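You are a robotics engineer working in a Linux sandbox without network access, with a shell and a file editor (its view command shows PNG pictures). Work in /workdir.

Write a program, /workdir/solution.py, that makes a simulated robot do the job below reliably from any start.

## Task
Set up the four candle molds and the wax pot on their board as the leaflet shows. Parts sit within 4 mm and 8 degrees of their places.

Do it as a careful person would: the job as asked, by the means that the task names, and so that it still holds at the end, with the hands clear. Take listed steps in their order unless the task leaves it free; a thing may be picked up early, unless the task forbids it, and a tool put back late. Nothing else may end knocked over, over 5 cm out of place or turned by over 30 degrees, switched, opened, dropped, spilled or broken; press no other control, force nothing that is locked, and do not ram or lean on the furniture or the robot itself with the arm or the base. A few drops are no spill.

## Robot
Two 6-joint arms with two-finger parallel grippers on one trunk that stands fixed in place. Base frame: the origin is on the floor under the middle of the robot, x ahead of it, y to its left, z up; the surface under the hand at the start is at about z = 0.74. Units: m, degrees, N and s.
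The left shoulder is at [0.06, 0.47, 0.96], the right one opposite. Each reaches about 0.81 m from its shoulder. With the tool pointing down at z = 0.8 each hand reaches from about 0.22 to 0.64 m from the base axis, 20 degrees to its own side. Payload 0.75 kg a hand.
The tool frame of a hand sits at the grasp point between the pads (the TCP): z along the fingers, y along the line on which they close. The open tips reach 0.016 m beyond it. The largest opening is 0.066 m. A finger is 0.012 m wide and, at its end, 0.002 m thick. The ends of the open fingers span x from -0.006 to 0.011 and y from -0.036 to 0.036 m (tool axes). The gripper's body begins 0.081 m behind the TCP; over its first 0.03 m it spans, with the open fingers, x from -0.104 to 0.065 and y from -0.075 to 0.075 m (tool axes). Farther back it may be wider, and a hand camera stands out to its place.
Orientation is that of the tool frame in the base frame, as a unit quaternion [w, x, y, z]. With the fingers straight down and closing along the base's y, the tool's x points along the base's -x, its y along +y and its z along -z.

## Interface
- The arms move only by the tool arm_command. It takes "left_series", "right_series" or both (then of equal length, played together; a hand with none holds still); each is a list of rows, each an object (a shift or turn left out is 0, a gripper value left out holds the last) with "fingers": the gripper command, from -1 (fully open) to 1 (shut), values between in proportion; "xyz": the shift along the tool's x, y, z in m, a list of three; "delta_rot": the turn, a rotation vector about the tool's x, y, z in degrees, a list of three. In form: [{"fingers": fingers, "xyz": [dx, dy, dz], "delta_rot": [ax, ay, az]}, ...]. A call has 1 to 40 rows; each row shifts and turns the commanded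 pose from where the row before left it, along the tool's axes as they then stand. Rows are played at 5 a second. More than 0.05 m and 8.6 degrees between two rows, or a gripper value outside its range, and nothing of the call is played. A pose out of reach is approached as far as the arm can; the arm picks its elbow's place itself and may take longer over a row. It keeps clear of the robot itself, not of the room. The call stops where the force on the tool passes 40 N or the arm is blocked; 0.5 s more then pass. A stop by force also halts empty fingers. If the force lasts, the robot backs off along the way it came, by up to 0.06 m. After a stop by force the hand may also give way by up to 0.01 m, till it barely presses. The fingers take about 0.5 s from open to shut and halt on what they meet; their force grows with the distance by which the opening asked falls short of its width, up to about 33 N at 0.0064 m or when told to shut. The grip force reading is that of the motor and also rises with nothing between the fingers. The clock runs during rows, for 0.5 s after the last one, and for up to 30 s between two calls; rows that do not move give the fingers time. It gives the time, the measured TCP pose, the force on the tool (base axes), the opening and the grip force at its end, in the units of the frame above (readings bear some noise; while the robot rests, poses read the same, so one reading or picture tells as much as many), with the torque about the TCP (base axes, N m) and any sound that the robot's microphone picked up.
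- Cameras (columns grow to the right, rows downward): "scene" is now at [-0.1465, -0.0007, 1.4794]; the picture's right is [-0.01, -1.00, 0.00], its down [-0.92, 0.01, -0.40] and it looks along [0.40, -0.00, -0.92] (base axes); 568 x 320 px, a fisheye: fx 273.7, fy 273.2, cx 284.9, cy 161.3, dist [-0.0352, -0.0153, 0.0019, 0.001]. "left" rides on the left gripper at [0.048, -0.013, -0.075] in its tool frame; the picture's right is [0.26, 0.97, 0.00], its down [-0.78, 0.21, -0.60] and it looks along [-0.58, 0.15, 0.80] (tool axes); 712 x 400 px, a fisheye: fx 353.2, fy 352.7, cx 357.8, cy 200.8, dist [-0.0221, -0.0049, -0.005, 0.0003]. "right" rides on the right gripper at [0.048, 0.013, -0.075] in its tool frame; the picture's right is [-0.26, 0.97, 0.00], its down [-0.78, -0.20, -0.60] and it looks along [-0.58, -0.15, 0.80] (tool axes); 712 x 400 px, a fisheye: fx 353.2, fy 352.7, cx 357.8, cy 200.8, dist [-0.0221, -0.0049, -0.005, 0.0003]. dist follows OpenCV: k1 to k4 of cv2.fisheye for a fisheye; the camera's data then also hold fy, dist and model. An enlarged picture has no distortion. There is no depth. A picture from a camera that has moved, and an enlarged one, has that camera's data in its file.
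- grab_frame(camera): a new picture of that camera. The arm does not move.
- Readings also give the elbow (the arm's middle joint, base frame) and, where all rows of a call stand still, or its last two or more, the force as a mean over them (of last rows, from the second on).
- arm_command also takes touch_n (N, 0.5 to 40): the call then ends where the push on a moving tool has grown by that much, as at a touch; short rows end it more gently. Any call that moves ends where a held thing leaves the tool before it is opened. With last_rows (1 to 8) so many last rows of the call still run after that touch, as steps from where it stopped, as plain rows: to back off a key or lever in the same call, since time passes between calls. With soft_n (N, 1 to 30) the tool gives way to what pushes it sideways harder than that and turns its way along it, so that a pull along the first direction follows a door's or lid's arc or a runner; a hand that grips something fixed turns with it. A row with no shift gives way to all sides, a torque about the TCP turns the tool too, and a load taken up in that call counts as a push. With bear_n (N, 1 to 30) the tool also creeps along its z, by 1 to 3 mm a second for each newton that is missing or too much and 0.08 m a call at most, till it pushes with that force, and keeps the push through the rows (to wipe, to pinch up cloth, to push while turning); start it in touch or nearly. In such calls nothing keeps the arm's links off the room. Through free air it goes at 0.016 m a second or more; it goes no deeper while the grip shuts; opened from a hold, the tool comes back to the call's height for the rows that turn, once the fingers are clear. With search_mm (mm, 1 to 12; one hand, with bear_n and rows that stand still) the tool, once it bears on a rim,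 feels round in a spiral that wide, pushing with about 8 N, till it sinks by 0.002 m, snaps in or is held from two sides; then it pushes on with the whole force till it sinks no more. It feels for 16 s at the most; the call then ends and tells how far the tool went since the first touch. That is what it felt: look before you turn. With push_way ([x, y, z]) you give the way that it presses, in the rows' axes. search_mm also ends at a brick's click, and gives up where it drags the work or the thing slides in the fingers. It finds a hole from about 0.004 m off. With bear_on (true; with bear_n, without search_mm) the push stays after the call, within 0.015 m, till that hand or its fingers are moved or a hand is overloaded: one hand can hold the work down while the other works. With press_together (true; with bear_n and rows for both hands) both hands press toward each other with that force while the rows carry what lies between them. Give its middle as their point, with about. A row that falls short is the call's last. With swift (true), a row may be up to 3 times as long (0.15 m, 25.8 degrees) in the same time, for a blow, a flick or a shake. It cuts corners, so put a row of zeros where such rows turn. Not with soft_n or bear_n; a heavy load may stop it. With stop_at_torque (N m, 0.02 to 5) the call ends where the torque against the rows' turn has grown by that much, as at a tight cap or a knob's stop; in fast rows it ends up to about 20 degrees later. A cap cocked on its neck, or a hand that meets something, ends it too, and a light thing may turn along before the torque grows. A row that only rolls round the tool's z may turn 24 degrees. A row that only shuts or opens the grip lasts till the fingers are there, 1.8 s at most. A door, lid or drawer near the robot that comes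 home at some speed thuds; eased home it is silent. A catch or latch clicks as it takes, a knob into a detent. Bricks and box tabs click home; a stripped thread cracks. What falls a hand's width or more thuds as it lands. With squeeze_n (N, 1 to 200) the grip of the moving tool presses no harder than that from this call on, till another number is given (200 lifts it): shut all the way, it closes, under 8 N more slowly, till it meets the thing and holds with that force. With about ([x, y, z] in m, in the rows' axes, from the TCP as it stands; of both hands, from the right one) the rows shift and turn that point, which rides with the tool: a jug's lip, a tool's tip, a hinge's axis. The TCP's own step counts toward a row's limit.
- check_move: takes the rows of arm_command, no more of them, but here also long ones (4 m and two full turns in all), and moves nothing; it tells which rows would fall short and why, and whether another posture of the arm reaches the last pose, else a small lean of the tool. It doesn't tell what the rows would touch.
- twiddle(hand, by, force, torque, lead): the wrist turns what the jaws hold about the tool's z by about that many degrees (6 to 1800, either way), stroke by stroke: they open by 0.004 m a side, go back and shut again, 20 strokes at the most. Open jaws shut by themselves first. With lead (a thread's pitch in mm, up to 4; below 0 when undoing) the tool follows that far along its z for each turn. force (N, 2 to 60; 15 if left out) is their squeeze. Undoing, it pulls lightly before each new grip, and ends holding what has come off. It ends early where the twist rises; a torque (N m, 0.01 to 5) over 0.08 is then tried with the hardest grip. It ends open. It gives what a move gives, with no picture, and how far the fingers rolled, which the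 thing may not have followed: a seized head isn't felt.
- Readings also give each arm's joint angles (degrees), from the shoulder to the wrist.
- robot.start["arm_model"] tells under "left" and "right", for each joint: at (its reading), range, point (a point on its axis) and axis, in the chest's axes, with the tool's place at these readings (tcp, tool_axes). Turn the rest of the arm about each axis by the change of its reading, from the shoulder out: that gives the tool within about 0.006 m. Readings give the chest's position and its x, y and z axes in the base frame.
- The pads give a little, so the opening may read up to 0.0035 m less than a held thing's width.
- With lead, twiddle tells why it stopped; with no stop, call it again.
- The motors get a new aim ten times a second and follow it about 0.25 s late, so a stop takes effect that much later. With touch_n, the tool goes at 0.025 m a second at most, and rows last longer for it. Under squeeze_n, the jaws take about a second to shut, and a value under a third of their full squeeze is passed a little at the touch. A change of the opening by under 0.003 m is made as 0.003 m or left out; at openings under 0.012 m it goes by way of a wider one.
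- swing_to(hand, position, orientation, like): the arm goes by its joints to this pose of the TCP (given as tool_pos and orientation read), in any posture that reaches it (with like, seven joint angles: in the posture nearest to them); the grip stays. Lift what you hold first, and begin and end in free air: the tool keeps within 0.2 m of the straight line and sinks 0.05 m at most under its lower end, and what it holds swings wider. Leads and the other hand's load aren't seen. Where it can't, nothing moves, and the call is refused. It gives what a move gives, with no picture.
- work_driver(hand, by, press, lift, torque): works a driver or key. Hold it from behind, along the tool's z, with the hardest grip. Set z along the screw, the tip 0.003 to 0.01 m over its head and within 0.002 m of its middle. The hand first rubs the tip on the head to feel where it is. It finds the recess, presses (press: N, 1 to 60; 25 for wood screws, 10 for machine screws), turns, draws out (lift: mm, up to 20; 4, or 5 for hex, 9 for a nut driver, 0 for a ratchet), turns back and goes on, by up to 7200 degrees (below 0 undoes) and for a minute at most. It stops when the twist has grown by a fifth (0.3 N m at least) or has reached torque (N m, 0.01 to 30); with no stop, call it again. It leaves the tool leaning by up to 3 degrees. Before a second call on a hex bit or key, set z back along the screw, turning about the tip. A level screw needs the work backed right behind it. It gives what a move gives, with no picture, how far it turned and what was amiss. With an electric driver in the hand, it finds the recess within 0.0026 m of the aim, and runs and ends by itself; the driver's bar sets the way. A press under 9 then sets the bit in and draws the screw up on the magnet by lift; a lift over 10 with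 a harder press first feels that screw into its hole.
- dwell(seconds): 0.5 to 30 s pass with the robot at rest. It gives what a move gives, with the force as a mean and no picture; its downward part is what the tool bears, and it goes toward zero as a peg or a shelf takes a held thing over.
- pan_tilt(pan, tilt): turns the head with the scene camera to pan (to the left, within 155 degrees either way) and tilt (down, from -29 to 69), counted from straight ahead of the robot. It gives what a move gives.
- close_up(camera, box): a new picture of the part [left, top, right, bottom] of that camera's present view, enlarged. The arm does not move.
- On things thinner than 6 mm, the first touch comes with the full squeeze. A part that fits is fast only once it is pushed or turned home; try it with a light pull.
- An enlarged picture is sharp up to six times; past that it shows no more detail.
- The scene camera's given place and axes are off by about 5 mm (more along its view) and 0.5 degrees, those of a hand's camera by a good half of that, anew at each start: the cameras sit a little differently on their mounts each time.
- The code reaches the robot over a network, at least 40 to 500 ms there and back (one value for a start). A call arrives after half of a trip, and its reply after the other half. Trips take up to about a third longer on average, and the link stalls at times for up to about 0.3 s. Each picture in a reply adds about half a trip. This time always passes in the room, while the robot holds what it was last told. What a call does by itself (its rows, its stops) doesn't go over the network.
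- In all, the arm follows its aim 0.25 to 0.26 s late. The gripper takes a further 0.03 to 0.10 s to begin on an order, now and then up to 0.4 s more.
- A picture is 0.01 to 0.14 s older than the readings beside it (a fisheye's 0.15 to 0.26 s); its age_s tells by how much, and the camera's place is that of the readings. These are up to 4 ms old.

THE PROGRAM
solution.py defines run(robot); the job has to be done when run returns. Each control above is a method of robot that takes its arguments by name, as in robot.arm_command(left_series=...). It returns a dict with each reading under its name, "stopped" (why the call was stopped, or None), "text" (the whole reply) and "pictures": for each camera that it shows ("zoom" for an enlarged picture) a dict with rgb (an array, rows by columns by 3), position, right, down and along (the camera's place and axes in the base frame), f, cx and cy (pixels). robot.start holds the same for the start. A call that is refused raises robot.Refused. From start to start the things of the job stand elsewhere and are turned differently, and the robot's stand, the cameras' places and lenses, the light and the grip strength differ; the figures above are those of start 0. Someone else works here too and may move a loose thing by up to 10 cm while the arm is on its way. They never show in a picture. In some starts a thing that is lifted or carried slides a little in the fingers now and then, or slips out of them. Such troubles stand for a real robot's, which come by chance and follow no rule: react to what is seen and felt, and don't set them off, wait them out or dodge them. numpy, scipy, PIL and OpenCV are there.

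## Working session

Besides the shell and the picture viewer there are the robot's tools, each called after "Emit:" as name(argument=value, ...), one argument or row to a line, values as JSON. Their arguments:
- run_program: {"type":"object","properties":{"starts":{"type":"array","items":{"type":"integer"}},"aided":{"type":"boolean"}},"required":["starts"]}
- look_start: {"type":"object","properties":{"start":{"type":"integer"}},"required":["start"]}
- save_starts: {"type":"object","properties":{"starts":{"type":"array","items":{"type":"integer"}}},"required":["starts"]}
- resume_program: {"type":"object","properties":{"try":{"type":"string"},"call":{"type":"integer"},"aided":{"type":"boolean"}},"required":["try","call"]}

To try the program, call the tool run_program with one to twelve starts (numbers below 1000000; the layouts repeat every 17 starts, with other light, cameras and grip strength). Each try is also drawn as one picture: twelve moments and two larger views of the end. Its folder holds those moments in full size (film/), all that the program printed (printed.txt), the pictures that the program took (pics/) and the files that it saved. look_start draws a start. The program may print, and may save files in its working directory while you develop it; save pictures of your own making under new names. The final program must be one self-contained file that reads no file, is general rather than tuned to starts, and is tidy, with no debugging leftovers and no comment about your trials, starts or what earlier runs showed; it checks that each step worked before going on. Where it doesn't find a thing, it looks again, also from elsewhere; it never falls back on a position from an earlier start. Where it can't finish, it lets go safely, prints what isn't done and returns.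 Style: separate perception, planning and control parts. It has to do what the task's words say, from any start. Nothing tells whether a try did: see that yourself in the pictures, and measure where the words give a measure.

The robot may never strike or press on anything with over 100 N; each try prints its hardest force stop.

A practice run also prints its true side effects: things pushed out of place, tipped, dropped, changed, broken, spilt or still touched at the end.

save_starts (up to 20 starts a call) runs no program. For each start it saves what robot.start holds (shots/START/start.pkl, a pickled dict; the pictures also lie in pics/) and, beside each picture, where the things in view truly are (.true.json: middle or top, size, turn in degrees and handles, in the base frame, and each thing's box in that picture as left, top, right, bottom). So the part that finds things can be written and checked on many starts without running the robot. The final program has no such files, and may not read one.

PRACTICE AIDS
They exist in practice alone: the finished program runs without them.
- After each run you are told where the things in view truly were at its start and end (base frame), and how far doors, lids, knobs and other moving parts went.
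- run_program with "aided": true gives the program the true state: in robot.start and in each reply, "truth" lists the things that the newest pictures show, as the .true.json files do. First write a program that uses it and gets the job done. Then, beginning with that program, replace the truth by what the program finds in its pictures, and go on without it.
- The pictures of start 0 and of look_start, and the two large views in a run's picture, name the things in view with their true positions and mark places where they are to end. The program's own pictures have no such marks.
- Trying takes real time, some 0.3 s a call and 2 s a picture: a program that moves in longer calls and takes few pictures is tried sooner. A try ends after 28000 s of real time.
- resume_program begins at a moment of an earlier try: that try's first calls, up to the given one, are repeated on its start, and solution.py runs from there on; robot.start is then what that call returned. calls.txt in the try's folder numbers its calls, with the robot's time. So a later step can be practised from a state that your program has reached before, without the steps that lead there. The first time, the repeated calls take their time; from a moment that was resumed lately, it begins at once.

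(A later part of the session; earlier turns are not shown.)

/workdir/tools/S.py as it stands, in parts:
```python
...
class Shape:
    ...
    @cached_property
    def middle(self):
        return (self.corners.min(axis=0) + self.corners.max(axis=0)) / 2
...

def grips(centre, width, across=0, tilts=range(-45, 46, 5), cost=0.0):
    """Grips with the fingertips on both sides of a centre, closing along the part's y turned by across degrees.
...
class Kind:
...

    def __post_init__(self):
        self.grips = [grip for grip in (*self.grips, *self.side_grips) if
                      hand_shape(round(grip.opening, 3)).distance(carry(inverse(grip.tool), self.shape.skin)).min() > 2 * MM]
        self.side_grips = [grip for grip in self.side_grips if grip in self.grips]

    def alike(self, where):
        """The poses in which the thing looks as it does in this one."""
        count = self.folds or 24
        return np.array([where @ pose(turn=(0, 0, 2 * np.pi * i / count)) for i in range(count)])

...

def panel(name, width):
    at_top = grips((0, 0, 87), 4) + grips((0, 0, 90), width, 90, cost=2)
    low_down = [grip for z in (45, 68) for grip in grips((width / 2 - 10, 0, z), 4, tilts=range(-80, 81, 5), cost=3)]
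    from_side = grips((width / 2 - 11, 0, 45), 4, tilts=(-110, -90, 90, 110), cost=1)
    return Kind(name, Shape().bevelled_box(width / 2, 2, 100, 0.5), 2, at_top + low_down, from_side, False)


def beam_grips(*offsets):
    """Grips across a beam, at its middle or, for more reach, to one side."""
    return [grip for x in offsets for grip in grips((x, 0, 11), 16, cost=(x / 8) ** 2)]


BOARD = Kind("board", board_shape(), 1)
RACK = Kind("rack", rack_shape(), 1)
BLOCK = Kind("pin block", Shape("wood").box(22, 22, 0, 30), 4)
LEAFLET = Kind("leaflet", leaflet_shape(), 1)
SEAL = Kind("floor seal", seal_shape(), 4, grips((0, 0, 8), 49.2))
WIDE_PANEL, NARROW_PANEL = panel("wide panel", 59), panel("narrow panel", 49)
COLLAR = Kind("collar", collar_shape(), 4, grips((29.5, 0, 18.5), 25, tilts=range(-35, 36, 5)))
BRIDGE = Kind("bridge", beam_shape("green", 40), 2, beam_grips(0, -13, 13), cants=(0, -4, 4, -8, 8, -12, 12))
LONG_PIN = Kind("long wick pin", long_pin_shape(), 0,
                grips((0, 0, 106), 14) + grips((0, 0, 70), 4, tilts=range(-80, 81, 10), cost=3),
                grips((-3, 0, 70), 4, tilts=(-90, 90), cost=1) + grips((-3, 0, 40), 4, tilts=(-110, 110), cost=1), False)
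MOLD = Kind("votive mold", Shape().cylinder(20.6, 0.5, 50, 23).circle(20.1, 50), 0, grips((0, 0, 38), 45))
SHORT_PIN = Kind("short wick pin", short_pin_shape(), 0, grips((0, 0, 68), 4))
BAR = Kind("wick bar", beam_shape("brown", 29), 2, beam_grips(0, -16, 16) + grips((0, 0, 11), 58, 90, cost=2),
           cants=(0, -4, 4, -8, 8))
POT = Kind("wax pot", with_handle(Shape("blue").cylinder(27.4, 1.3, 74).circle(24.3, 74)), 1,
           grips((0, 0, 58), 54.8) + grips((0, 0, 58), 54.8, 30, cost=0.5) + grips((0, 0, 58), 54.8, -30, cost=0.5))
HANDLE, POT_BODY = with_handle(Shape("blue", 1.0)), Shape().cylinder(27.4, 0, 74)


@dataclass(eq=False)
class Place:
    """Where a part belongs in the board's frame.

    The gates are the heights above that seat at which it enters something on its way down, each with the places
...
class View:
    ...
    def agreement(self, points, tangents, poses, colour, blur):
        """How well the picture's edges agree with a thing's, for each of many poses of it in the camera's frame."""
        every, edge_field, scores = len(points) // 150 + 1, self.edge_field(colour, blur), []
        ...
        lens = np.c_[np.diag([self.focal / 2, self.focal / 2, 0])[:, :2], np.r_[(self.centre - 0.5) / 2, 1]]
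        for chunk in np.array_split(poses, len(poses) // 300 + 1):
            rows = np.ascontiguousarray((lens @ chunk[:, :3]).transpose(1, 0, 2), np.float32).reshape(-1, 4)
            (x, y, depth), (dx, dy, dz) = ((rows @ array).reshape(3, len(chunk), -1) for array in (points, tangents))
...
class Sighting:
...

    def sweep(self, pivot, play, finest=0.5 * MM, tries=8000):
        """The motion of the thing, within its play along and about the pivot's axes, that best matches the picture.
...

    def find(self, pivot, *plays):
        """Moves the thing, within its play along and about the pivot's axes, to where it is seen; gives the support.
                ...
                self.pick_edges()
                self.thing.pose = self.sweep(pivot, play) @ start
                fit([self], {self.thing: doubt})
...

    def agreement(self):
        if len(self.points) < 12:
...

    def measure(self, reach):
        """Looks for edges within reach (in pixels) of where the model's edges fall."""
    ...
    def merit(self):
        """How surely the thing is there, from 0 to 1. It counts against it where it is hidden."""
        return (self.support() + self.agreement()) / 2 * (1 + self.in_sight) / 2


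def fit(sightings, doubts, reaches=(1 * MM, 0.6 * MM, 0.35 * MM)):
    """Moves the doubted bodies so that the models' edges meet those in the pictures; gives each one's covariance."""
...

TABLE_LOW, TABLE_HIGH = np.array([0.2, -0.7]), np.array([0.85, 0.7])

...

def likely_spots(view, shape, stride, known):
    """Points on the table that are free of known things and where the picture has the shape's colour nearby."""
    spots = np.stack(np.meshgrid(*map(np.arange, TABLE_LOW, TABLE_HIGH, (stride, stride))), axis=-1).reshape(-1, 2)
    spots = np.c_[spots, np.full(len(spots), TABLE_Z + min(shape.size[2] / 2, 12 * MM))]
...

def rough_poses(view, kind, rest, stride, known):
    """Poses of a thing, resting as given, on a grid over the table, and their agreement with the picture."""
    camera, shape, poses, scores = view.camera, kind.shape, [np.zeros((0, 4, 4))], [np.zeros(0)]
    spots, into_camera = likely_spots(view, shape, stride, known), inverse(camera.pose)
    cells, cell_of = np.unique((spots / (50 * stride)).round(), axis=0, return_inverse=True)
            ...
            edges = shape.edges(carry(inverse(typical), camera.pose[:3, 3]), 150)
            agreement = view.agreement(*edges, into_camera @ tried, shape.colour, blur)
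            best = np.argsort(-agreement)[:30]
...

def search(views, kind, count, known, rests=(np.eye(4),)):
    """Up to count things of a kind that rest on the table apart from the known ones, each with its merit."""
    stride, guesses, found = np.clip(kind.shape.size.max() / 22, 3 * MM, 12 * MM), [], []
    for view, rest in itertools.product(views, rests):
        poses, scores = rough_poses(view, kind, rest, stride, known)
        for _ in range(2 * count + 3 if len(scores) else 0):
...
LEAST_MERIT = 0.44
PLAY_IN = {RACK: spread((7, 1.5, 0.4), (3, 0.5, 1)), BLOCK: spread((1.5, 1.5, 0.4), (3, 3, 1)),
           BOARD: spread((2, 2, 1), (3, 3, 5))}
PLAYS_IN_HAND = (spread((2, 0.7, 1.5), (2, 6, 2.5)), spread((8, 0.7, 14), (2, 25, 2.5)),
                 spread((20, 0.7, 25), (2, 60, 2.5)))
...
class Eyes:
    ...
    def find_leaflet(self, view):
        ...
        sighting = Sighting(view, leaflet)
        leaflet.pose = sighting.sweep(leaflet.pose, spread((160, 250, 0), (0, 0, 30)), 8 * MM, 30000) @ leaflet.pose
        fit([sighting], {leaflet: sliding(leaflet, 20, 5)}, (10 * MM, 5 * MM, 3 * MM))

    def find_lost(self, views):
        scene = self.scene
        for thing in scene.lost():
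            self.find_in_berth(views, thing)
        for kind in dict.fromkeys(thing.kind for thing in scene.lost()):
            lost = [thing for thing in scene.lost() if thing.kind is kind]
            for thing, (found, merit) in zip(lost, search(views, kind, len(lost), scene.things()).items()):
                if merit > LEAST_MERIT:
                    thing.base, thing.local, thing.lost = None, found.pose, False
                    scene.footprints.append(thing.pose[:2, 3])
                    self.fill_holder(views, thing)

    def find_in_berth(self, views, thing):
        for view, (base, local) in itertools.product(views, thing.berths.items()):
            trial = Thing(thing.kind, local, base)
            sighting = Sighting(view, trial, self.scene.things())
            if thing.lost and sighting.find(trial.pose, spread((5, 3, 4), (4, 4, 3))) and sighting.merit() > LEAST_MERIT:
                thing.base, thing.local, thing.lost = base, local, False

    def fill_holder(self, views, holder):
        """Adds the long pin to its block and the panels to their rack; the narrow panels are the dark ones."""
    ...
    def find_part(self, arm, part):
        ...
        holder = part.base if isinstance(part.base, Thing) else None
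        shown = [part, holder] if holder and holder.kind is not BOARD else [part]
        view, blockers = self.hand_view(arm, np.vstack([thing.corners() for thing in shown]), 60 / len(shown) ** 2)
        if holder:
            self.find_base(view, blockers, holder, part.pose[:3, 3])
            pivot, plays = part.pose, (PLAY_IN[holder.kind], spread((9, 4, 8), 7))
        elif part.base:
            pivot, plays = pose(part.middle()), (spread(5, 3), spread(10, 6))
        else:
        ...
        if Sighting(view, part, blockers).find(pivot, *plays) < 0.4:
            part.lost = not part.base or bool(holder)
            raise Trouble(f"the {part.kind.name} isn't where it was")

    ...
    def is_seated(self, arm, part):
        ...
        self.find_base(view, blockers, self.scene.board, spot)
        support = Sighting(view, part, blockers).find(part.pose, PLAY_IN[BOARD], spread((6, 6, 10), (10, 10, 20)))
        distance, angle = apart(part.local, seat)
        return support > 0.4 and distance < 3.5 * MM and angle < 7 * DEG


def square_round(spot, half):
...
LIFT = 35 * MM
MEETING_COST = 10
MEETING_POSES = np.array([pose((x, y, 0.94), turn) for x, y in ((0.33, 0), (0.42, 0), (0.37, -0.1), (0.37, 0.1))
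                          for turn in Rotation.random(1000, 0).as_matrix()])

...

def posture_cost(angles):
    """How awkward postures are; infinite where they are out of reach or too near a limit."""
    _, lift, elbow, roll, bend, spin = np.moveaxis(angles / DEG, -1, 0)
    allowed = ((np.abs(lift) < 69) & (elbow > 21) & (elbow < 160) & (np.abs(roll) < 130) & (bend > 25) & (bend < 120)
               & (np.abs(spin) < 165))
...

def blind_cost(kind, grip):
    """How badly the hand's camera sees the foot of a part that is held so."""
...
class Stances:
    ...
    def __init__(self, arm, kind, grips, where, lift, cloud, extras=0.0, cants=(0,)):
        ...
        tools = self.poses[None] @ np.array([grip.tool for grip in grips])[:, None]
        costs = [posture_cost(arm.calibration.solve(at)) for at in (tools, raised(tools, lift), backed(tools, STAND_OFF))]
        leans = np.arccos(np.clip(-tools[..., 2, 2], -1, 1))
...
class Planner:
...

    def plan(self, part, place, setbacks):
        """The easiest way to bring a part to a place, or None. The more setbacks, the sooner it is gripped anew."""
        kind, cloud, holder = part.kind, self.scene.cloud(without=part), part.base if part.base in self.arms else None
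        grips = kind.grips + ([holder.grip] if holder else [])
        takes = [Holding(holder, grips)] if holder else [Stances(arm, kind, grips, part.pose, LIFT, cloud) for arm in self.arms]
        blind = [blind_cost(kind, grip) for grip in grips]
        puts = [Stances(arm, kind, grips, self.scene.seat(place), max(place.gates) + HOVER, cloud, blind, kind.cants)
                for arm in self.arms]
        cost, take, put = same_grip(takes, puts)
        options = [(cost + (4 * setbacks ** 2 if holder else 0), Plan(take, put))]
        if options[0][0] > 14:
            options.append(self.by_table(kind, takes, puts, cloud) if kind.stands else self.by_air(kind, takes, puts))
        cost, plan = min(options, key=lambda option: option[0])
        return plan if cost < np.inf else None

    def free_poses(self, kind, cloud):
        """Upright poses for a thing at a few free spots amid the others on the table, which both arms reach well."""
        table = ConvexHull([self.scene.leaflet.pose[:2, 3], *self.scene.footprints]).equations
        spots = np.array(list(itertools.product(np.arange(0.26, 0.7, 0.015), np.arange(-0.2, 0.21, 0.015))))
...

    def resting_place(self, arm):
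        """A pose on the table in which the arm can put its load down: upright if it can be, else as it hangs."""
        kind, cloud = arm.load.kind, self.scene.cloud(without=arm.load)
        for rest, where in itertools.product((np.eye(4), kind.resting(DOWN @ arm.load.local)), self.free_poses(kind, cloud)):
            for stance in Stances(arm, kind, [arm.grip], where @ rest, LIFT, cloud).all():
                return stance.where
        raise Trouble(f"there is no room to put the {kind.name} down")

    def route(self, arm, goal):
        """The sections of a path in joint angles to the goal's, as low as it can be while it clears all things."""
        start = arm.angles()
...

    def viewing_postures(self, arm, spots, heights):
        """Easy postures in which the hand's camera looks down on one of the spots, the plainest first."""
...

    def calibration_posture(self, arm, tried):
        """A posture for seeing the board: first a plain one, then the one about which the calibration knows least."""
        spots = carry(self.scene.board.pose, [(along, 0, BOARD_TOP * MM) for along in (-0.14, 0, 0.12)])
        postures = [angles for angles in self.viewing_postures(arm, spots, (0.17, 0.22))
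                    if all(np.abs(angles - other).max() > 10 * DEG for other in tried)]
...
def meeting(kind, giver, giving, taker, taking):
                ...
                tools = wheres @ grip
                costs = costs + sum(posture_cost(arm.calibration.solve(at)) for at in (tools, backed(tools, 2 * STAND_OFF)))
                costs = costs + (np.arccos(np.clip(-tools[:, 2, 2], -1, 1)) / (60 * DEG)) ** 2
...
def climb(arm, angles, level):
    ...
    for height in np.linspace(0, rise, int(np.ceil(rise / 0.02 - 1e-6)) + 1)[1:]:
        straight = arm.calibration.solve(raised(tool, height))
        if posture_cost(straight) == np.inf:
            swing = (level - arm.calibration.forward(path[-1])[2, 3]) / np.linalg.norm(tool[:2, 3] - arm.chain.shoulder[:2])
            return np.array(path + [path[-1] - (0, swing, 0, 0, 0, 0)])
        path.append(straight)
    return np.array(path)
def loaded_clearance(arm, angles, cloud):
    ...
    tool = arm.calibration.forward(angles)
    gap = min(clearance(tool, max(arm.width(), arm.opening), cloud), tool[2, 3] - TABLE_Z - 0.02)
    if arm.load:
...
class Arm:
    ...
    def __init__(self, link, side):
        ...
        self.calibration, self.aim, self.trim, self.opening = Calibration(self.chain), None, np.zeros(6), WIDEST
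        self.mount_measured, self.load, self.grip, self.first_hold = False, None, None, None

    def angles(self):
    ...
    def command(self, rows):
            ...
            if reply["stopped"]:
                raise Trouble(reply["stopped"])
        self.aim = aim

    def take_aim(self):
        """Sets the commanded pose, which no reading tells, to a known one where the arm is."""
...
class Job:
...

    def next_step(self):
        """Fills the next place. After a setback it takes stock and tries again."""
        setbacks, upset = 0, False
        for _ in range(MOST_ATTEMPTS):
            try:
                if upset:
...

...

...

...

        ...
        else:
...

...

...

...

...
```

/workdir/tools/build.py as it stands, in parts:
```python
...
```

```bash
cd /workdir/tools; cat > e2.py <<'EOF'
from ed import *
# ---- kinds
sub(KI,'def grips(centre','    def __post_init__','''def grips(centre, width, across=0, tilts=range(-45, 46, 5), cost=0.0, rolled=0, deeper=0):
    """Grips with the fingertips on both sides of a centre, or so much deeper, coming down the part's z.

    They close along its y, turned by across degrees about its z and rolled about its x. The hand is tilted about the
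    line on which it closes.
    """
    return [Grip(pose(np.array(centre) * MM, (rolled * DEG, 0, 0)) @ upright(0, 0, 0, (across + flip) * DEG) @ DOWN
                 @ pose(turn=(0, tilt * DEG, 0)) @ pose((0, 0, deeper * MM) - FINGER_TIP),
                 width * MM, min(WIDEST, (width + 14) * MM), cost)
            for flip, tilt in itertools.product((0, 180), tilts)]


@dataclass(eq=False)
class Kind:
    """A kind of thing. It looks the same so many times in a turn as it has folds; a round one has none.

    The side grips serve to pass it from hand to hand, the spare ones to pick it up where it has fallen over.
    It can rest on the table tipped about its x by one of the tips. For more reach it may be put in canted about its x
    by one of the cants, and settles level when let go. Both are in degrees.
    """
    name: str
    shape: Shape
    folds: int
    grips: list = ()
    side_grips: list = ()
    spare_grips: list = ()
    tips: tuple = (0,)
    cants: tuple = (0,)

''')
sub(KI,'    def __post_init__','    def alike(','''    def __post_init__(self):
        self.side_grips, self.spare_grips = (list(filter(self.fits, some)) for some in (self.side_grips, self.spare_grips))
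        self.grips = list(filter(self.fits, self.grips)) + self.side_grips

    def fits(self, grip):
        """Whether the open hand stays clear of the thing."""
        return hand_shape(round(grip.opening, 3)).distance(carry(inverse(grip.tool), self.shape.skin)).min() > 2 * MM

''')
sub(KI,'def panel(name','HANDLE, POT_BODY','''def panel(name, width):
    at_top = grips((0, 0, 87), 4) + grips((0, 0, 90), width, 90, cost=2)
    low_down = [grip for z in (45, 68) for grip in grips((width / 2 - 10, 0, z), 4, tilts=range(-80, 81, 5), cost=3)]
    from_side = grips((width / 2 - 11, 0, 45), 4, tilts=(-110, -90, 90, 110), cost=1)
    by_edges = [grip for z in (50, 65) for grip in grips((0, 0, z), width, 90, range(30, 151, 10), 2, deeper=2.3)]
    return Kind(name, Shape().bevelled_box(width / 2, 2, 100, 0.5), 2, at_top + low_down, from_side, by_edges, (90,))


def beam(name, colour, half, offset, cants, by_ends=()):
    """The bridge or a wick bar. It is gripped across, at its middle or, for more reach, to one side."""
    across = [grip for x in (0, -offset, offset) for grip in grips((x, 0, 11), 16, cost=(x / 8) ** 2)]
    overturned = [grip for x in (12 - half, half - 12) for rolled, width in ((90, 14), (-90, 14), (180, 16))
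                  for grip in grips((x, 0, 11), width, 0, range(-45, 46, 15), 2, rolled, 2)]
    return Kind(name, beam_shape(colour, half), 2, [*across, *by_ends], (), overturned, (0, 90, 180), cants)


BOARD = Kind("board", board_shape(), 1)
RACK = Kind("rack", rack_shape(), 1)
BLOCK = Kind("pin block", Shape("wood").box(22, 22, 0, 30), 4)
LEAFLET = Kind("leaflet", leaflet_shape(), 1)
SEAL = Kind("floor seal", seal_shape(), 4, grips((0, 0, 8), 49.2))
WIDE_PANEL, NARROW_PANEL = panel("wide panel", 59), panel("narrow panel", 49)
COLLAR = Kind("collar", collar_shape(), 4, grips((29.5, 0, 18.5), 25, tilts=range(-35, 36, 5)))
BRIDGE = beam("bridge", "green", 40, 13, (0, -4, 4, -8, 8, -12, 12))
LONG_PIN = Kind("long wick pin", long_pin_shape(), 0,
                grips((0, 0, 106), 14) + grips((0, 0, 70), 4, tilts=range(-80, 81, 10), cost=3),
                grips((-3, 0, 70), 4, tilts=(-90, 90), cost=1) + grips((-3, 0, 40), 4, tilts=(-110, 110), cost=1),
                grips((0, 0, 106), 14, tilts=range(50, 131, 10), deeper=3), (87,))
MOLD = Kind("votive mold", Shape().cylinder(20.6, 0.5, 50, 23).circle(20.1, 50), 0, grips((0, 0, 38), 45),
            spare_grips=grips((0, 0, 30), 44, tilts=range(45, 66, 5), cost=2), tips=(0, 87))
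SHORT_PIN = Kind("short wick pin", short_pin_shape(), 0, grips((0, 0, 68), 4),
                 spare_grips=grips((0, 0, 32), 4, tilts=range(50, 121, 10), cost=2, deeper=3), tips=(0, 102))
BAR = beam("wick bar", "brown", 29, 16, (0, -4, 4, -8, 8), grips((0, 0, 11), 58, 90, cost=2))
POT = Kind("wax pot", with_handle(Shape("blue").cylinder(27.4, 1.3, 74).circle(24.3, 74)), 1,
           grips((0, 0, 58), 54.8) + grips((0, 0, 58), 54.8, 30, cost=0.5) + grips((0, 0, 58), 54.8, -30, cost=0.5))
''')
# ---- view: sweep over several sightings
s=open('/workdir/'+V).read()
i=s.index('    def sweep(self');j=s.index('    def find(self')
s=s[:i]+s[j:]
s=s.replace('def fit(sightings,','''def sweep(sightings, pivot, play, finest=0.5 * MM, tries=8000):
    """The motion of a thing, within its play along and about the pivot's axes, that best matches its sightings.

    A coarse grid of motions is tried, then ever finer ones round the best few; a small motion wins a tie.
    """
    sightings = [sighting for sighting in sightings if len(sighting.points) >= 12]
    if not sightings:
        return np.eye(4)
    at_pivot = inverse(pivot) @ sightings[0].thing.pose
    points = carry(at_pivot, sightings[0].points)
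    levers = np.r_[1, 1, 1, [np.linalg.norm(np.delete(points, axis, axis=1), axis=1).mean() + MM for axis in range(3)]]
    stride = finest
    while np.prod(2 * np.round(play * levers / stride) + 1) > tries:
        stride *= 1.1
    steps = grid(play, stride / levers)
    while True:
        poses = pivot @ poses_of(steps) @ at_pivot
        scores = np.mean([sighting.agreement(poses, stride * sighting.scale()) for sighting in sightings], axis=0)
        scores -= 0.03 * ((steps / (play + 1e-9)) ** 2).sum(axis=1)
        if stride <= finest:
            return poses[scores.argmax()] @ inverse(sightings[0].thing.pose)
        best = peaks(steps * levers / stride, scores, 1.5, 14)
        stride *= 0.6
        steps = (steps[best, None] + grid(np.minimum(play, stride / levers), stride / levers)).reshape(-1, 6)


def fit(sightings,''')
open('/workdir/'+V,'w').write(s)
rep(V,'self.sweep(pivot, play)','sweep([self], pivot, play)')
sub(V,'    def agreement(self):','    def measure(','''    def agreement(self, poses, blur):
        return self.view.agreement(self.points, self.tangents, poses, self.thing.shape.colour, blur)

''')
rep(V,'''        return (self.support() + self.agreement()) / 2 * (1 + self.in_sight) / 2''','''        support = self.support()
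        return (support + self.agreement(self.thing.pose[None], 1)[0]) / 2 * (1 + self.in_sight) / 2 if support else 0.0''')
rep(V,'''for each of many poses of it in the camera's frame."""''','''for each of many poses of it."""''')
rep(V,'''        for chunk in np.array_split(poses, len(poses) // 300 + 1):
            rows = np.ascontiguousarray((lens @ chunk[:, :3]).transpose(1, 0, 2), np.float32).reshape(-1, 4)''','''        projection = lens @ inverse(self.camera.pose)[:3]
        for chunk in np.array_split(poses, len(poses) // 300 + 1):
            rows = np.ascontiguousarray((projection @ chunk).transpose(1, 0, 2), np.float32).reshape(-1, 4)''')
rep(EY,'sighting.sweep(','sweep([sighting], ',4)
# ---- search
sub(SE,'TABLE_LOW, TABLE_HIGH','    def middle(self)','''WHOLE_TABLE = np.array([(0.2, -0.7), (0.85, 0.7)])


class Thing(Body):
    """A thing of some kind. While it is lost, its pose is the last one known.

    Its berths are the poses on other things in which it has sat, or was about to. If it has fallen, it may lie anyhow.
    """

    def __init__(self, kind, local, base=None, lost=False):
        super().__init__(local, kind.shape, base)
        self.kind, self.lost, self.handled, self.fell_from = kind, lost, False, None
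        self.berths = {base: local} if base else {}

    def fall(self):
        self.put_on(None)
        self.lost, self.fell_from = True, self.pose

''')
rep(SE,'def likely_spots(view, shape, stride, known):\n    """Points on the table that are free','def likely_spots(view, shape, area, stride, known):\n    """Points in an area that are free')
rep(SE,'TABLE_LOW, TABLE_HIGH, (stride','*area, (stride')
rep(SE,'def rough_poses(view, kind, rest, stride, known):','def rough_poses(view, kind, rest, area, stride, known):')
rep(SE,'on a grid over the table,','on a grid over an area,')
rep(SE,'spots, into_camera = likely_spots(view, shape, stride, known), inverse(camera.pose)','spots = likely_spots(view, shape, area, stride, known)')
rep(SE,'into_camera @ tried','tried')
rep(SE,'def search(views, kind, count, known, rests=(np.eye(4),)):','def search(views, kind, count, known, area=WHOLE_TABLE, tips=(0,)):')
rep(SE,'''    for view, rest in itertools.product(views, rests):
        poses, scores = rough_poses(view, kind, rest, stride, known)''','''    for view, tip in itertools.product(views, tips):
        poses, scores = rough_poses(view, kind, kind.resting(pose(turn=(tip * DEG, 0, 0))), area, stride, known)''')
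open('/workdir/'+SE,'a').write('''

def tumbles(kind, stride):
    """Rotations of a thing in all the ways that it can lie, so fine that its ends move by about a stride."""
    length, breadth = kind.shape.size.max() / 2, kind.shape.size[:2].max() / 2
    spins = np.linspace(0, 2 * np.pi / kind.folds, int(2 * np.pi * breadth / stride / kind.folds) + 1, False) if kind.folds else (0,)
    for tip in np.arange(0, (max(kind.tips) or 30) * DEG + 2 * stride / length, stride / length).clip(0, np.pi):
        for way in np.linspace(0, 2 * np.pi, int(2 * np.pi * np.sin(tip) * length / stride) + 1, False):
            yield from (rotation((tip * np.cos(way), tip * np.sin(way), 0)) @ rotation((0, 0, spin)) for spin in spins)


def landings(thing, known, stride):
    """For each way that a fallen thing may be turned, its poses when it is let down on what lies round about."""
    centre, cell, cells = thing.fell_from[:3, 3], 3 * MM, 70
    cloud = np.vstack([other.skin() for other in known])
    cloud = cloud[(np.abs(cloud - centre)[:, :2] < cells * cell).all(axis=1)]
    heights = np.full((2 * cells + 1,) * 2, TABLE_Z, np.float32)
    np.maximum.at(heights, tuple(((cloud - centre)[:, :2] / cell + cells).round().astype(int).T), cloud[:, 2])
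    heights = cv2.morphologyEx(heights, cv2.MORPH_CLOSE, np.ones((5, 5), np.uint8))
    shifts = grid(np.full(2, 0.07), np.full(2, stride))
    shifts, skin = shifts[np.linalg.norm(shifts, axis=1) < 0.07], thing.shape.skin[::len(thing.shape.skin) // 150 + 1]
    for turn in tumbles(thing.kind, stride):
        points = skin @ turn.T
        under = sample(heights, (shifts[:, None] + points[:, :2])[..., ::-1] / cell + cells)
        poses = np.tile(pose(turn=turn), (len(shifts), 1, 1))
        poses[:, :3, 3] = np.c_[centre[:2] + shifts, (under - points[:, 2]).max(axis=1)]
        yield poses


def search_fallen(views, blockers, thing, known):
    """The merit and pose of a fallen thing, from pictures taken from several sides with what hides things in each."""
    shape, centre, stride = thing.shape, thing.fell_from[:3, 3], np.clip(thing.shape.size.max() / 12, 5 * MM, 8 * MM)

    def best_of(poses):
        scores = -0.4 * np.linalg.norm(poses[:, :2, 3] - centre[:2], axis=1)
        for view in views:
            eye = view.camera.pose[:3, 3]
            edges = shape.edges(carry(inverse(poses[len(poses) // 2]), eye), 150)
            scores += view.agreement(*edges, poses, shape.colour, 0.7 * stride * view.focal / np.linalg.norm(eye - centre)) / len(views)
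        return scores.max(), poses[scores.argmax()]

    def refined(guess):
        trial = Thing(thing.kind, guess)
        sightings, pivot = [Sighting(view, trial, hiding) for view, hiding in zip(views, blockers)], pose(trial.middle())
        trial.pose = sweep(sightings, pivot, spread(8, 12), 1.5 * MM, 2000) @ guess
        fit(sightings, {trial: Doubt(trial, pivot, spread(8, 12))}, (2 * MM, 1.2 * MM, 0.8 * MM))
        found, merits = trial.pose, []
        for sighting in sightings:
            fit([sighting], {trial: Doubt(trial, pose(trial.middle()), spread(1, 0.5))}, (1.5 * MM, 0.7 * MM))
            merits.append(sighting.merit())
            trial.pose = found
        return np.mean(sorted(merits)[-2:]), found

    scores, poses = map(np.array, zip(*map(best_of, landings(thing, known, stride))))
    outlines = (np.sort(poses[:, :3, :3] @ np.diag(shape.size / 2), axis=2).reshape(-1, 9), (poses @ np.r_[shape.middle, 1])[:, :3])
    guesses = list(poses[peaks(np.hstack(outlines), scores, 2 * stride, 12)])
    for base, local in thing.berths.items():
        guesses.append(best_of(np.array([raised(base.pose @ local, height) for height in np.arange(0, 0.1, 0.004)]))[1])
    return max(map(refined, guesses), key=lambda pair: pair[0])
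''')
rep(SE,'''(np.sort(poses[:, :3, :3] @ np.diag(shape.size / 2), axis=2).reshape(-1, 9), (poses @ np.r_[shape.middle, 1])[:, :3])''','''(poses[:, :3, :3] * shape.size / 2).reshape(-1, 9), (poses @ np.r_[shape.middle, 1])[:, :3]''')
# ---- eyes
sub(EY,'    def find_lost(self, views):','    def fill_holder(','''    def find_lost(self, views):
        """Looks for lost things on the table: for one that was handled, near where it was and also lying over."""
        scene = self.scene
        for kind in dict.fromkeys(thing.kind for thing in scene.lost()):
            lost = [thing for thing in scene.lost() if thing.kind is kind]
            where = (lost[0].pose[:2, 3] + [[-0.2], [0.2]], kind.tips) if lost[0].handled else ()
            for thing, (found, merit) in zip(lost, search(views, kind, len(lost), scene.things(), *where).items()):
                if merit > LEAST_MERIT:
                    thing.base, thing.local, thing.lost = None, found.pose, False
                    thing.fell_from = found.pose if lean_of(found.pose) > 0.1 else None
                    scene.footprints.append(thing.pose[:2, 3])
                    self.fill_holder(views, thing)

    def find_fallen(self, part, looks):
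        """Looks for a fallen part in pictures from several sides, each with what may hide something in it."""
        merit, found = search_fallen(*zip(*looks), part, self.scene.things())
        if merit > LEAST_MERIT:
            part.pose, part.lost = found, False

''')
rep(EY,'''        elif part.base:
            pivot''','''        elif part.base or part.fell_from is not None:
            pivot''')
rep(EY,'''            part.lost = not part.base or bool(holder)
''','''            if holder:
                part.fall()
            part.lost = not part.base
''')
rep(EY,'''PLAY_IN = {RACK: spread((7, 1.5, 0.4), (3, 0.5, 1)), BLOCK: spread((1.5, 1.5, 0.4), (3, 3, 1)),
           BOARD: spread((2, 2, 1), (3, 3, 5))}
''','''PLAY_IN = {RACK: spread((7, 1.5, 0.4), (3, 0.5, 1)), BLOCK: spread((1.5, 1.5, 0.4), (3, 3, 1))}
''')
rep(EY,'part.pose, PLAY_IN[BOARD], spread','part.pose, spread((2, 2, 1), (3, 3, 5)), spread')
rep(EY,'if holder and holder.kind is not BOARD else','if holder else')
# ---- plan
rep(PL,'(elbow < 160)','(elbow < 148)')
rep(PL,'MEETING_COST = 10\n','MEETING_COST = 10\nLEDGE = np.array([0.18, 0.82])      # x and z of the front edge of the robot\'s own deck\n')
sub(PL,'def posture_cost(angles):','def blind_cost(','''def ledge_gap(tools):
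    """How far a hand stays from where the robot's guard would stop it for the sake of its deck."""
    corners = hand_shape(WIDEST).corners
    beyond = tools[..., ::2, :3] @ corners.T + (tools[..., ::2, 3] - LEDGE)[..., None]
    return np.linalg.norm(np.maximum(beyond, 0), axis=-2).min(axis=-1)


def posture_cost(arm, tools):
    """How awkward poses are for an arm; infinite where they are out of reach or too near a limit or the deck."""
    angles = arm.calibration.solve(tools)
    _, lift, elbow, roll, bend, spin = np.moveaxis(angles / DEG, -1, 0)
    allowed = np.array((np.abs(lift) < 69) & (elbow > 21) & (elbow < 148) & (np.abs(roll) < 130) & (bend > 25) & (bend < 120)
                       & (np.abs(spin) < 165))
    near_deck = allowed & (tools[..., 0, 3] < 0.45)
    allowed[near_deck] = ledge_gap(tools[near_deck]) > 22 * MM
    strains = ((45 - elbow) / 12, (elbow - 130) / 15, (bend - 100) / 10, (50 - bend) / 12, np.abs(roll) / 60,
               (np.abs(spin) - 110) / 35, (np.abs(lift) - 64) / 3)
    tried_before = sum(np.abs(angles - mishap).max(axis=-1) < 15 * DEG for mishap in arm.mishaps)
    return np.where(allowed, sum(np.maximum(strain, 0) ** 2 for strain in strains) + 3 * tried_before, np.inf)


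def clearance(tool, width, cloud):
    """How far a hand stays from the points of a cloud; below zero if it would run into them or the table."""
    hand = hand_shape(round(width, 3))
    if carry(tool, hand.corners)[:, 2].min() < TABLE_Z - 1.5 * MM:
        return -1.0
    points = carry(inverse(tool), cloud)
    points = points[(np.abs(points - (-0.02, 0, -0.11)) < (0.13, 0.12, 0.17)).all(axis=1)]
    return hand.distance(points).min(initial=0.04)


''')
rep(PL,'[posture_cost(arm.calibration.solve(at)) for at in (tools, raised','[posture_cost(arm, at) for at in (tools, raised')
rep(PL,'sum(posture_cost(arm.calibration.solve(at)) for at','sum(posture_cost(arm, at) for at')
rep(PL,'''        straight = arm.calibration.solve(raised(tool, height))
        if posture_cost(straight) == np.inf:''','''        if posture_cost(arm, raised(tool, height)) == np.inf:''')
rep(PL,'path.append(straight)','path.append(arm.calibration.solve(raised(tool, height)))')
rep(PL,'tool[2, 3] - TABLE_Z - 0.02)','tool[2, 3] - TABLE_Z - 0.02, ledge_gap(tool))')
sub(PL,'    def plan(self, part','    def free_poses(','''    def plan(self, part, place, setbacks):
        """The easiest way to bring a part to a place, or None. The more setbacks, the sooner it is gripped anew."""
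        kind, cloud, holder = part.kind, self.scene.cloud(without=part), part.base if part.base in self.arms else None
        grips = kind.grips + ([holder.grip] if holder else [] if part.fell_from is None else kind.spare_grips)
        takes = [Holding(holder, grips)] if holder else [Stances(arm, kind, grips, part.pose, LIFT, cloud) for arm in self.arms]
        blind = [blind_cost(kind, grip) for grip in grips]
        puts = [Stances(arm, kind, grips, self.scene.seat(place), max(place.gates) + HOVER, cloud, blind, kind.cants)
                for arm in self.arms]
        cost, take, put = same_grip(takes, puts)
        options = [(cost + (4 * setbacks ** 2 if holder else 0), Plan(take, put))]
        if options[0][0] > 14 and 0 in kind.tips:
            options.append(self.by_table(kind, takes, puts, cloud))
        if min(cost for cost, _ in options) > (60 if 0 in kind.tips else 14):
            options.append(self.by_air(kind, takes, puts))
        cost, plan = min(options, key=lambda option: option[0])
        return plan if cost < np.inf else None

''')
sub(PL,'    def resting_place(','    def route(','''    def resting_place(self, arm):
        """A pose on the table in which the arm can put its load down: as near to upright as it can, else as it hangs."""
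        load, cloud, closing = arm.load, self.scene.cloud(without=arm.load), arm.load.local[1, :3]
        turns = [pose(turn=closing * angle * DEG) for angle in (0, -8, 8, -16, 16)] + [DOWN @ load.local]
        for turn, where in itertools.product(turns, self.free_poses(load.kind, cloud)):
            for stance in Stances(arm, load.kind, [arm.grip], where @ load.kind.resting(turn), LIFT, cloud).all():
                return stance.where
        raise Trouble(f"there is no room to put the {load.kind.name} down")

''')
sub(PL,'    def viewing_postures(','    def calibration_posture(','''    def viewing_postures(self, arm, spots, heights, sight=(-0.42, 0, 0.91)):
        """Easy postures, the plainest first, in which a line of sight of the hand's camera meets one of the spots."""
        cloud, options = self.scene.cloud(), []
        for spot, height, yaw, tilt, roll in itertools.product(spots, heights, range(-135, 136, 45), (-25, 0, 25), (-20, 0, 20)):
            tool = pose(turn=(0, 0, yaw * DEG)) @ DOWN @ pose(turn=(roll * DEG, tilt * DEG, 0))
            line = tool[:3, :3] @ sight
            tool[:3, 3] = spot + line * height / line[2] - tool[:3, :3] @ arm.mount[:3, 3]
            angles = arm.calibration.solve(tool)
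            if (posture_cost(arm, tool) < 3 and angles[2] > 38 * DEG and line[2] < -0.7
                    and clearance(raised(tool, -20 * MM), WIDEST, cloud) > 30 * MM):
                options.append((abs(tilt) + abs(roll) + abs(yaw) / 3 - 1000 * height, angles))
        return [angles for _, angles in sorted(options, key=lambda option: option[0])]

    def postures_round(self, arm, spot):
        """Postures for seeing a spot from three sides that are far apart."""
        postures = self.viewing_postures(arm, [spot], (0.19, 0.23))
        eyes = [carry(arm.calibration.forward(angles), arm.mount[:3, 3]) for angles in postures]
        chosen = [0] if postures else []
        while 0 < len(chosen) < 3:
            chosen.append(KDTree([eyes[index] for index in chosen]).query(eyes)[0].argmax())
        return [postures[index] for index in chosen]

''')
rep(PL,'self.viewing_postures(arm, spots, (0.17, 0.22))','self.viewing_postures(arm, spots, (0.17, 0.22), (-0.3, 0, 0.95))')
# ---- control
rep(CO,'''                raise Trouble(reply["stopped"])
''','''                raise Trouble(reply["stopped"])
            if "out of reach" in reply["text"]:
                raise Trouble(f"the {self.side} arm fell short")
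''')
rep(CO,'''        self.mount_measured, self.load, self.grip, self.first_hold = False, None, None, None
''','''        self.mount_measured, self.mishaps = False, []
        self.load = self.grip = self.first_hold = None
''')
# ---- job
sub(JO,'    def next_step(self):','    def free_hands(','''    def next_step(self):
        """Fills the next place. After a setback it takes stock and tries again, in other postures where it can."""
        setbacks, upset = 0, False
        for arm in self.arms:
            arm.mishaps.clear()
        for _ in range(MOST_ATTEMPTS):
            try:
                if upset:
                    self.recover()
                self.get_bearings(setbacks)
                upset = False
                if self.fill(self.planner.next_place(self.places), setbacks):
                    return
            except Trouble as trouble:
                print(f"Setback: {trouble}.")
                setbacks, upset = setbacks + 1, True
                for arm in self.arms:
                    arm.mishaps.append(arm.angles())
        raise Trouble("too many setbacks")

    def withdraw(self):
        """Puts down what is still held and takes the hands away."""
        self.free_hands()
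        for arm in self.arms:
            if arm.load:
                self.put_down(arm)
            self.park(arm)

''')
rep(JO,'''                arm.load.put_on(None)
                arm.load.lost, arm.load = True, None
''','''                arm.load.fall()
                arm.load = None
''')
rep(JO,'''        if self.scene.board.lost or (self''','''        for part in self.scene.lost():
            if part.fell_from is not None:
                self.look_round(part)
        if self.scene.board.lost or (self''')
rep(JO,'''    def comb_table(self''','''    def look_round(self, part):
        """Looks for a fallen part from several sides."""
        spot, looks = part.fell_from[:3, 3] - (0, 0, 0.02), []
        arm = self.planner.nearest_arm(spot)
        arm.set_fingers(WIDEST)
        for angles in self.planner.postures_round(arm, spot):
            self.go(arm, arm.calibration.forward(angles))
            looks.append(self.eyes.hand_view(arm, square_round(spot, 0.1), 0))
        if looks:
            self.eyes.find_fallen(part, looks)

    def comb_table(self''')
sub(JO,'    def fill(self, place','    def close_on(','''    def fill(self, place, setbacks):
        """Brings a part to a place, or as far as a spot on the table on the way there; tells whether it has arrived."""
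        board = self.scene.board
        for part in self.planner.parts_for(place, self.places):
            seat = part.kind.nearest_alike(place.seat, inverse(board.pose) @ part.pose)
            if part.fell_from is not None and is_near(part.pose, board.pose @ seat):
                part.base, part.berths[board] = board, seat
                return self.confirm(self.planner.nearest_arm(part.pose[:3, 3]), part, place)
            if plan := self.planner.plan(part, place, setbacks):
                return self.carry_out(plan, part, place)
            if part.base in self.arms:
                return self.put_down(part.base)
        raise Trouble(f"no {place.kind.name} is to be seen that a hand can bring to its place")

    def carry_out(self, plan, part, place):
        arm, seat = plan.put.arm, inverse(self.scene.board.pose) @ plan.put.where
        if not plan.take.arm.load:
            self.take(plan.take, part)
        for giving, taking in plan.meetings:
            self.hand_over(giving, taking)
        if plan.arrives:
            self.insert(arm, seat, place)
            return self.confirm(arm, part, place)
        self.go(arm, arm.pose_for(raised(plan.put.where, HOVER)))
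        self.eyes.check_load(arm)
        self.set_down(arm, plan.put.where)
        return False

    def confirm(self, arm, part, place):
        """Checks that a part sits in its place, if need be with a second look from higher up."""
        if not (self.eyes.is_seated(arm, part) or self.look_at(arm, part.middle(), 0.17) and self.eyes.is_seated(arm, part)):
            part.fall()
            raise Trouble(f"the {part.kind.name} doesn't sit in its place")
        self.scene.placed[place] = part
        print(f"Placed a {part.kind.name}.")
        return True

''')
rep(JO,'''        arm.settle(tool, FINGER_TIP, 0.8 * MM)
''','''        arm.settle(tool, FINGER_TIP, 0.8 * MM)
        if arm.miss(tool, FINGER_TIP) > 5 * MM:
            raise Trouble(f"the fingers don't get round the {part.kind.name}")
''')
rep(JO,'''        part.base, part.local = arm, arm.first_hold
''','''        part.base, part.local, part.fell_from = arm, arm.first_hold, None
''')
rep(JO,'''    def lower(self''','''    def put_down(self, arm):
        """Gets rid of a load that can't be taken any farther as it is held. It may topple once it is let go."""
        part, where = arm.load, self.planner.resting_place(arm)
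        self.go(arm, arm.pose_for(raised(where, HOVER)))
        self.set_down(arm, where)
        part.fall()

    def lower(self''')
rep(EY,'''        distance, angle = apart(part.local, seat)
        return support > 0.4 and distance < 3.5 * MM and angle < 7 * DEG

''','''        return support > 0.4 and is_near(part.local, seat)


def is_near(where, seat):
    distance, angle = apart(where, seat)
    return distance < 3.5 * MM and angle < 7 * DEG

''')
# ---- debug harness
rep(DB,"for _n in ('survey','scan',","for _n in ('survey','scan',")
rep(DB,"for i,g in enumerate(v.grips)","for i,g in enumerate(v.grips+v.spare_grips)")
rep(DB,"'G':lambda:g[p[1]].grips[p[2]]","'G':lambda:(g[p[1]].grips+g[p[1]].spare_grips)[p[2]]")
rep(DB,"def sdesc(st):\n","""_ff=Eyes.find_fallen
def ff(self,part,looks):
    os.makedirs('snap',exist_ok=True);os.makedirs('ov',exist_ok=True);t0=time.process_time()
    open('snap/%04d_fallen.pkl'%DBG.n,'wb').write(freeze((DBG.job,part,[(v.camera,b) for v,b in looks])))
    merit,found=search_fallen(*zip(*looks),part,self.scene.things());t=Thing(part.kind,found)
    if merit>LEAST_MERIT: part.pose,part.lost=found,False
    tr('FALLEN',part.kind.name,'%.2f'%merit,'moved',mm(found[:3,3]-part.fell_from[:3,3]),'lean %.0f'%(lean_of(found)/DEG),vs_truth(t),'%.1fs'%(time.process_time()-t0))
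    cv2.imwrite('ov/%04d_fallen.jpg'%DBG.n,np.hstack([overlay([Sighting(v,t,b)]) for v,b in looks])[:,:,::-1])
Eyes.find_fallen=ff
def sdesc(st):
""")
rep(DB,"np.arccos(-T[2,2])/DEG,st.cost","np.arccos(np.clip(-T[2,2],-1,1))/DEG,st.cost")
rep('tools/st.py',"        if w=='SOUND'","        if w=='FALLEN': out.append('%s:FALLEN %s'%(n,r))\n        if w=='SOUND'")
rep('tools/dry.py',"r={'stopped':None}","r={'stopped':None,'text':''}")
EOF
python3 e2.py && python3 build.py && export OMP_NUM_THREADS=1 && python3 -c "
from S import *
for k in (SEAL,WIDE_PANEL,NARROW_PANEL,COLLAR,BRIDGE,LONG_PIN,MOLD,SHORT_PIN,BAR,POT):
    st=np.clip(k.shape.size.max() / 12, 5 * MM, 8 * MM)
    print(k.name,len(k.grips),len(k.side_grips),len(k.spare_grips),len(list(tumbles(k,st))),round(st*1e3,1))
" && python3 dry.py 0 17 23
```

```text
floor seal 38 0 0 496 5.0
wide panel 216 8 52 3816 8.0
narrow panel 216 8 52 3180 8.0
collar 24 0 0 920 5.8
bridge 114 0 84 8835 6.7
long wick pin 80 8 18 383 8.0
votive mold 38 0 10 213 5.0
short wick pin 38 0 16 344 6.6
wick bar 152 0 84 8303 5.0
wax pot 114 0 0 3496 6.5
17
  votive mold    r ln45 l59 e 56 c 3.9 | r ln45 l65 e 43 c 9.6 w45 g0.0  0.1s
  wick bar       r ln35 l43 e 93 c 2.0 | r ln35 l65 e 34 c 7.6 w16 g0.0  0.5s
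  > All parts are in place.
  calls 308 time 876 cpu 36
23
  votive mold    r ln10 l60 e 43 c 0.2 | r ln10 l47 e 69 c 0.2 w45 g0.0 TABLE 0.3s
  votive mold    r ln 0 l28 e105 c 0.0 | r ln 0 l55 e 53 c 0.0 w45 g0.0 TABLE 2.0s
  wick bar       r ln35 l49 e 78 c 3.1 | r ln35 l68 e 29 c10.6 cant4 w16 g0.0  0.5s
  wick bar       r ln25 l67 e 37 c 1.9 | r ln25 l63 e 45 c 1.2 w16 g0.0 TABLE 5.5s
  wick bar       r ln 0 l51 e 66 c 0.0 | r ln 0 l57 e 53 c 0.0 w16 g0.0 TABLE 5.7s
  > All parts are in place.
  calls 349 time 1049 cpu 56
```

```bash
cd /workdir; wc -l src/*; ls tools | head -100; ls runs | tail -30
```

```text
    21 src/00_head.py
    98 src/10_geometry.py
   129 src/20_shape.py
   107 src/21_models.py
   133 src/22_kinds.py
   345 src/30_view.py
   167 src/31_search.py
   242 src/32_eyes.py
   117 src/40_kin.py
   357 src/50_plan.py
   150 src/60_control.py
   299 src/70_job.py
  2165 total
S.py
SD.py
ba.py
build.py
cal1.py
cal2.py
cal3.py
cal_008_start10.pkl
cal_008_start13.pkl
cams006.pkl
cams006b.pkl
dbg.py
dry.py
e1.py
e2.py
ed.py
exp10.py
exp11.py
exp12.py
exp2.py
exp3.py
exp4.py
exp5.py
exp6.py
exp7.py
exp8.py
exp9.py
exp_head.py
jl.py
lg.py
mont.py
ov
ov.py
pl.py
rp.py
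skip.py
st.py
sv.py
sv2.py
t1.py
t10.py
t11.py
t12.py
t13.py
t14.py
t15.py
t16.py
t17.py
t18.py
t19.py
t2.py
t20.py
t21.py
t22.py
t23.py
t24.py
t25.py
t26.py
t27.py
t28.py
t29.py
t3.py
t30.py
t31.py
t32.py
t33.py
t34.py
t4.py
t40.py
t41.py
t42.py
t43.py
t44.py
t45.py
t46.py
t47.py
t5.py
t50.py
t51.py
t52.py
t53.py
t54.py
t55.py
t6.py
t7.py
t8.py
t9.py
x1.py
x2.py
016_start51
017_start17
017_start34
018_start17
019_start17
019_start34
019_start51
020_start17
021_start17
021_start18
021_start22
021_start34
021_start35
021_start39
022_start17
023_start17
023_start39
023_start42
023_start43
024_start21
025_start21
025_start28
026_start28
027_start36
027_start37
027_start38
027_start40
027_start41
027_start49
028_start36
```

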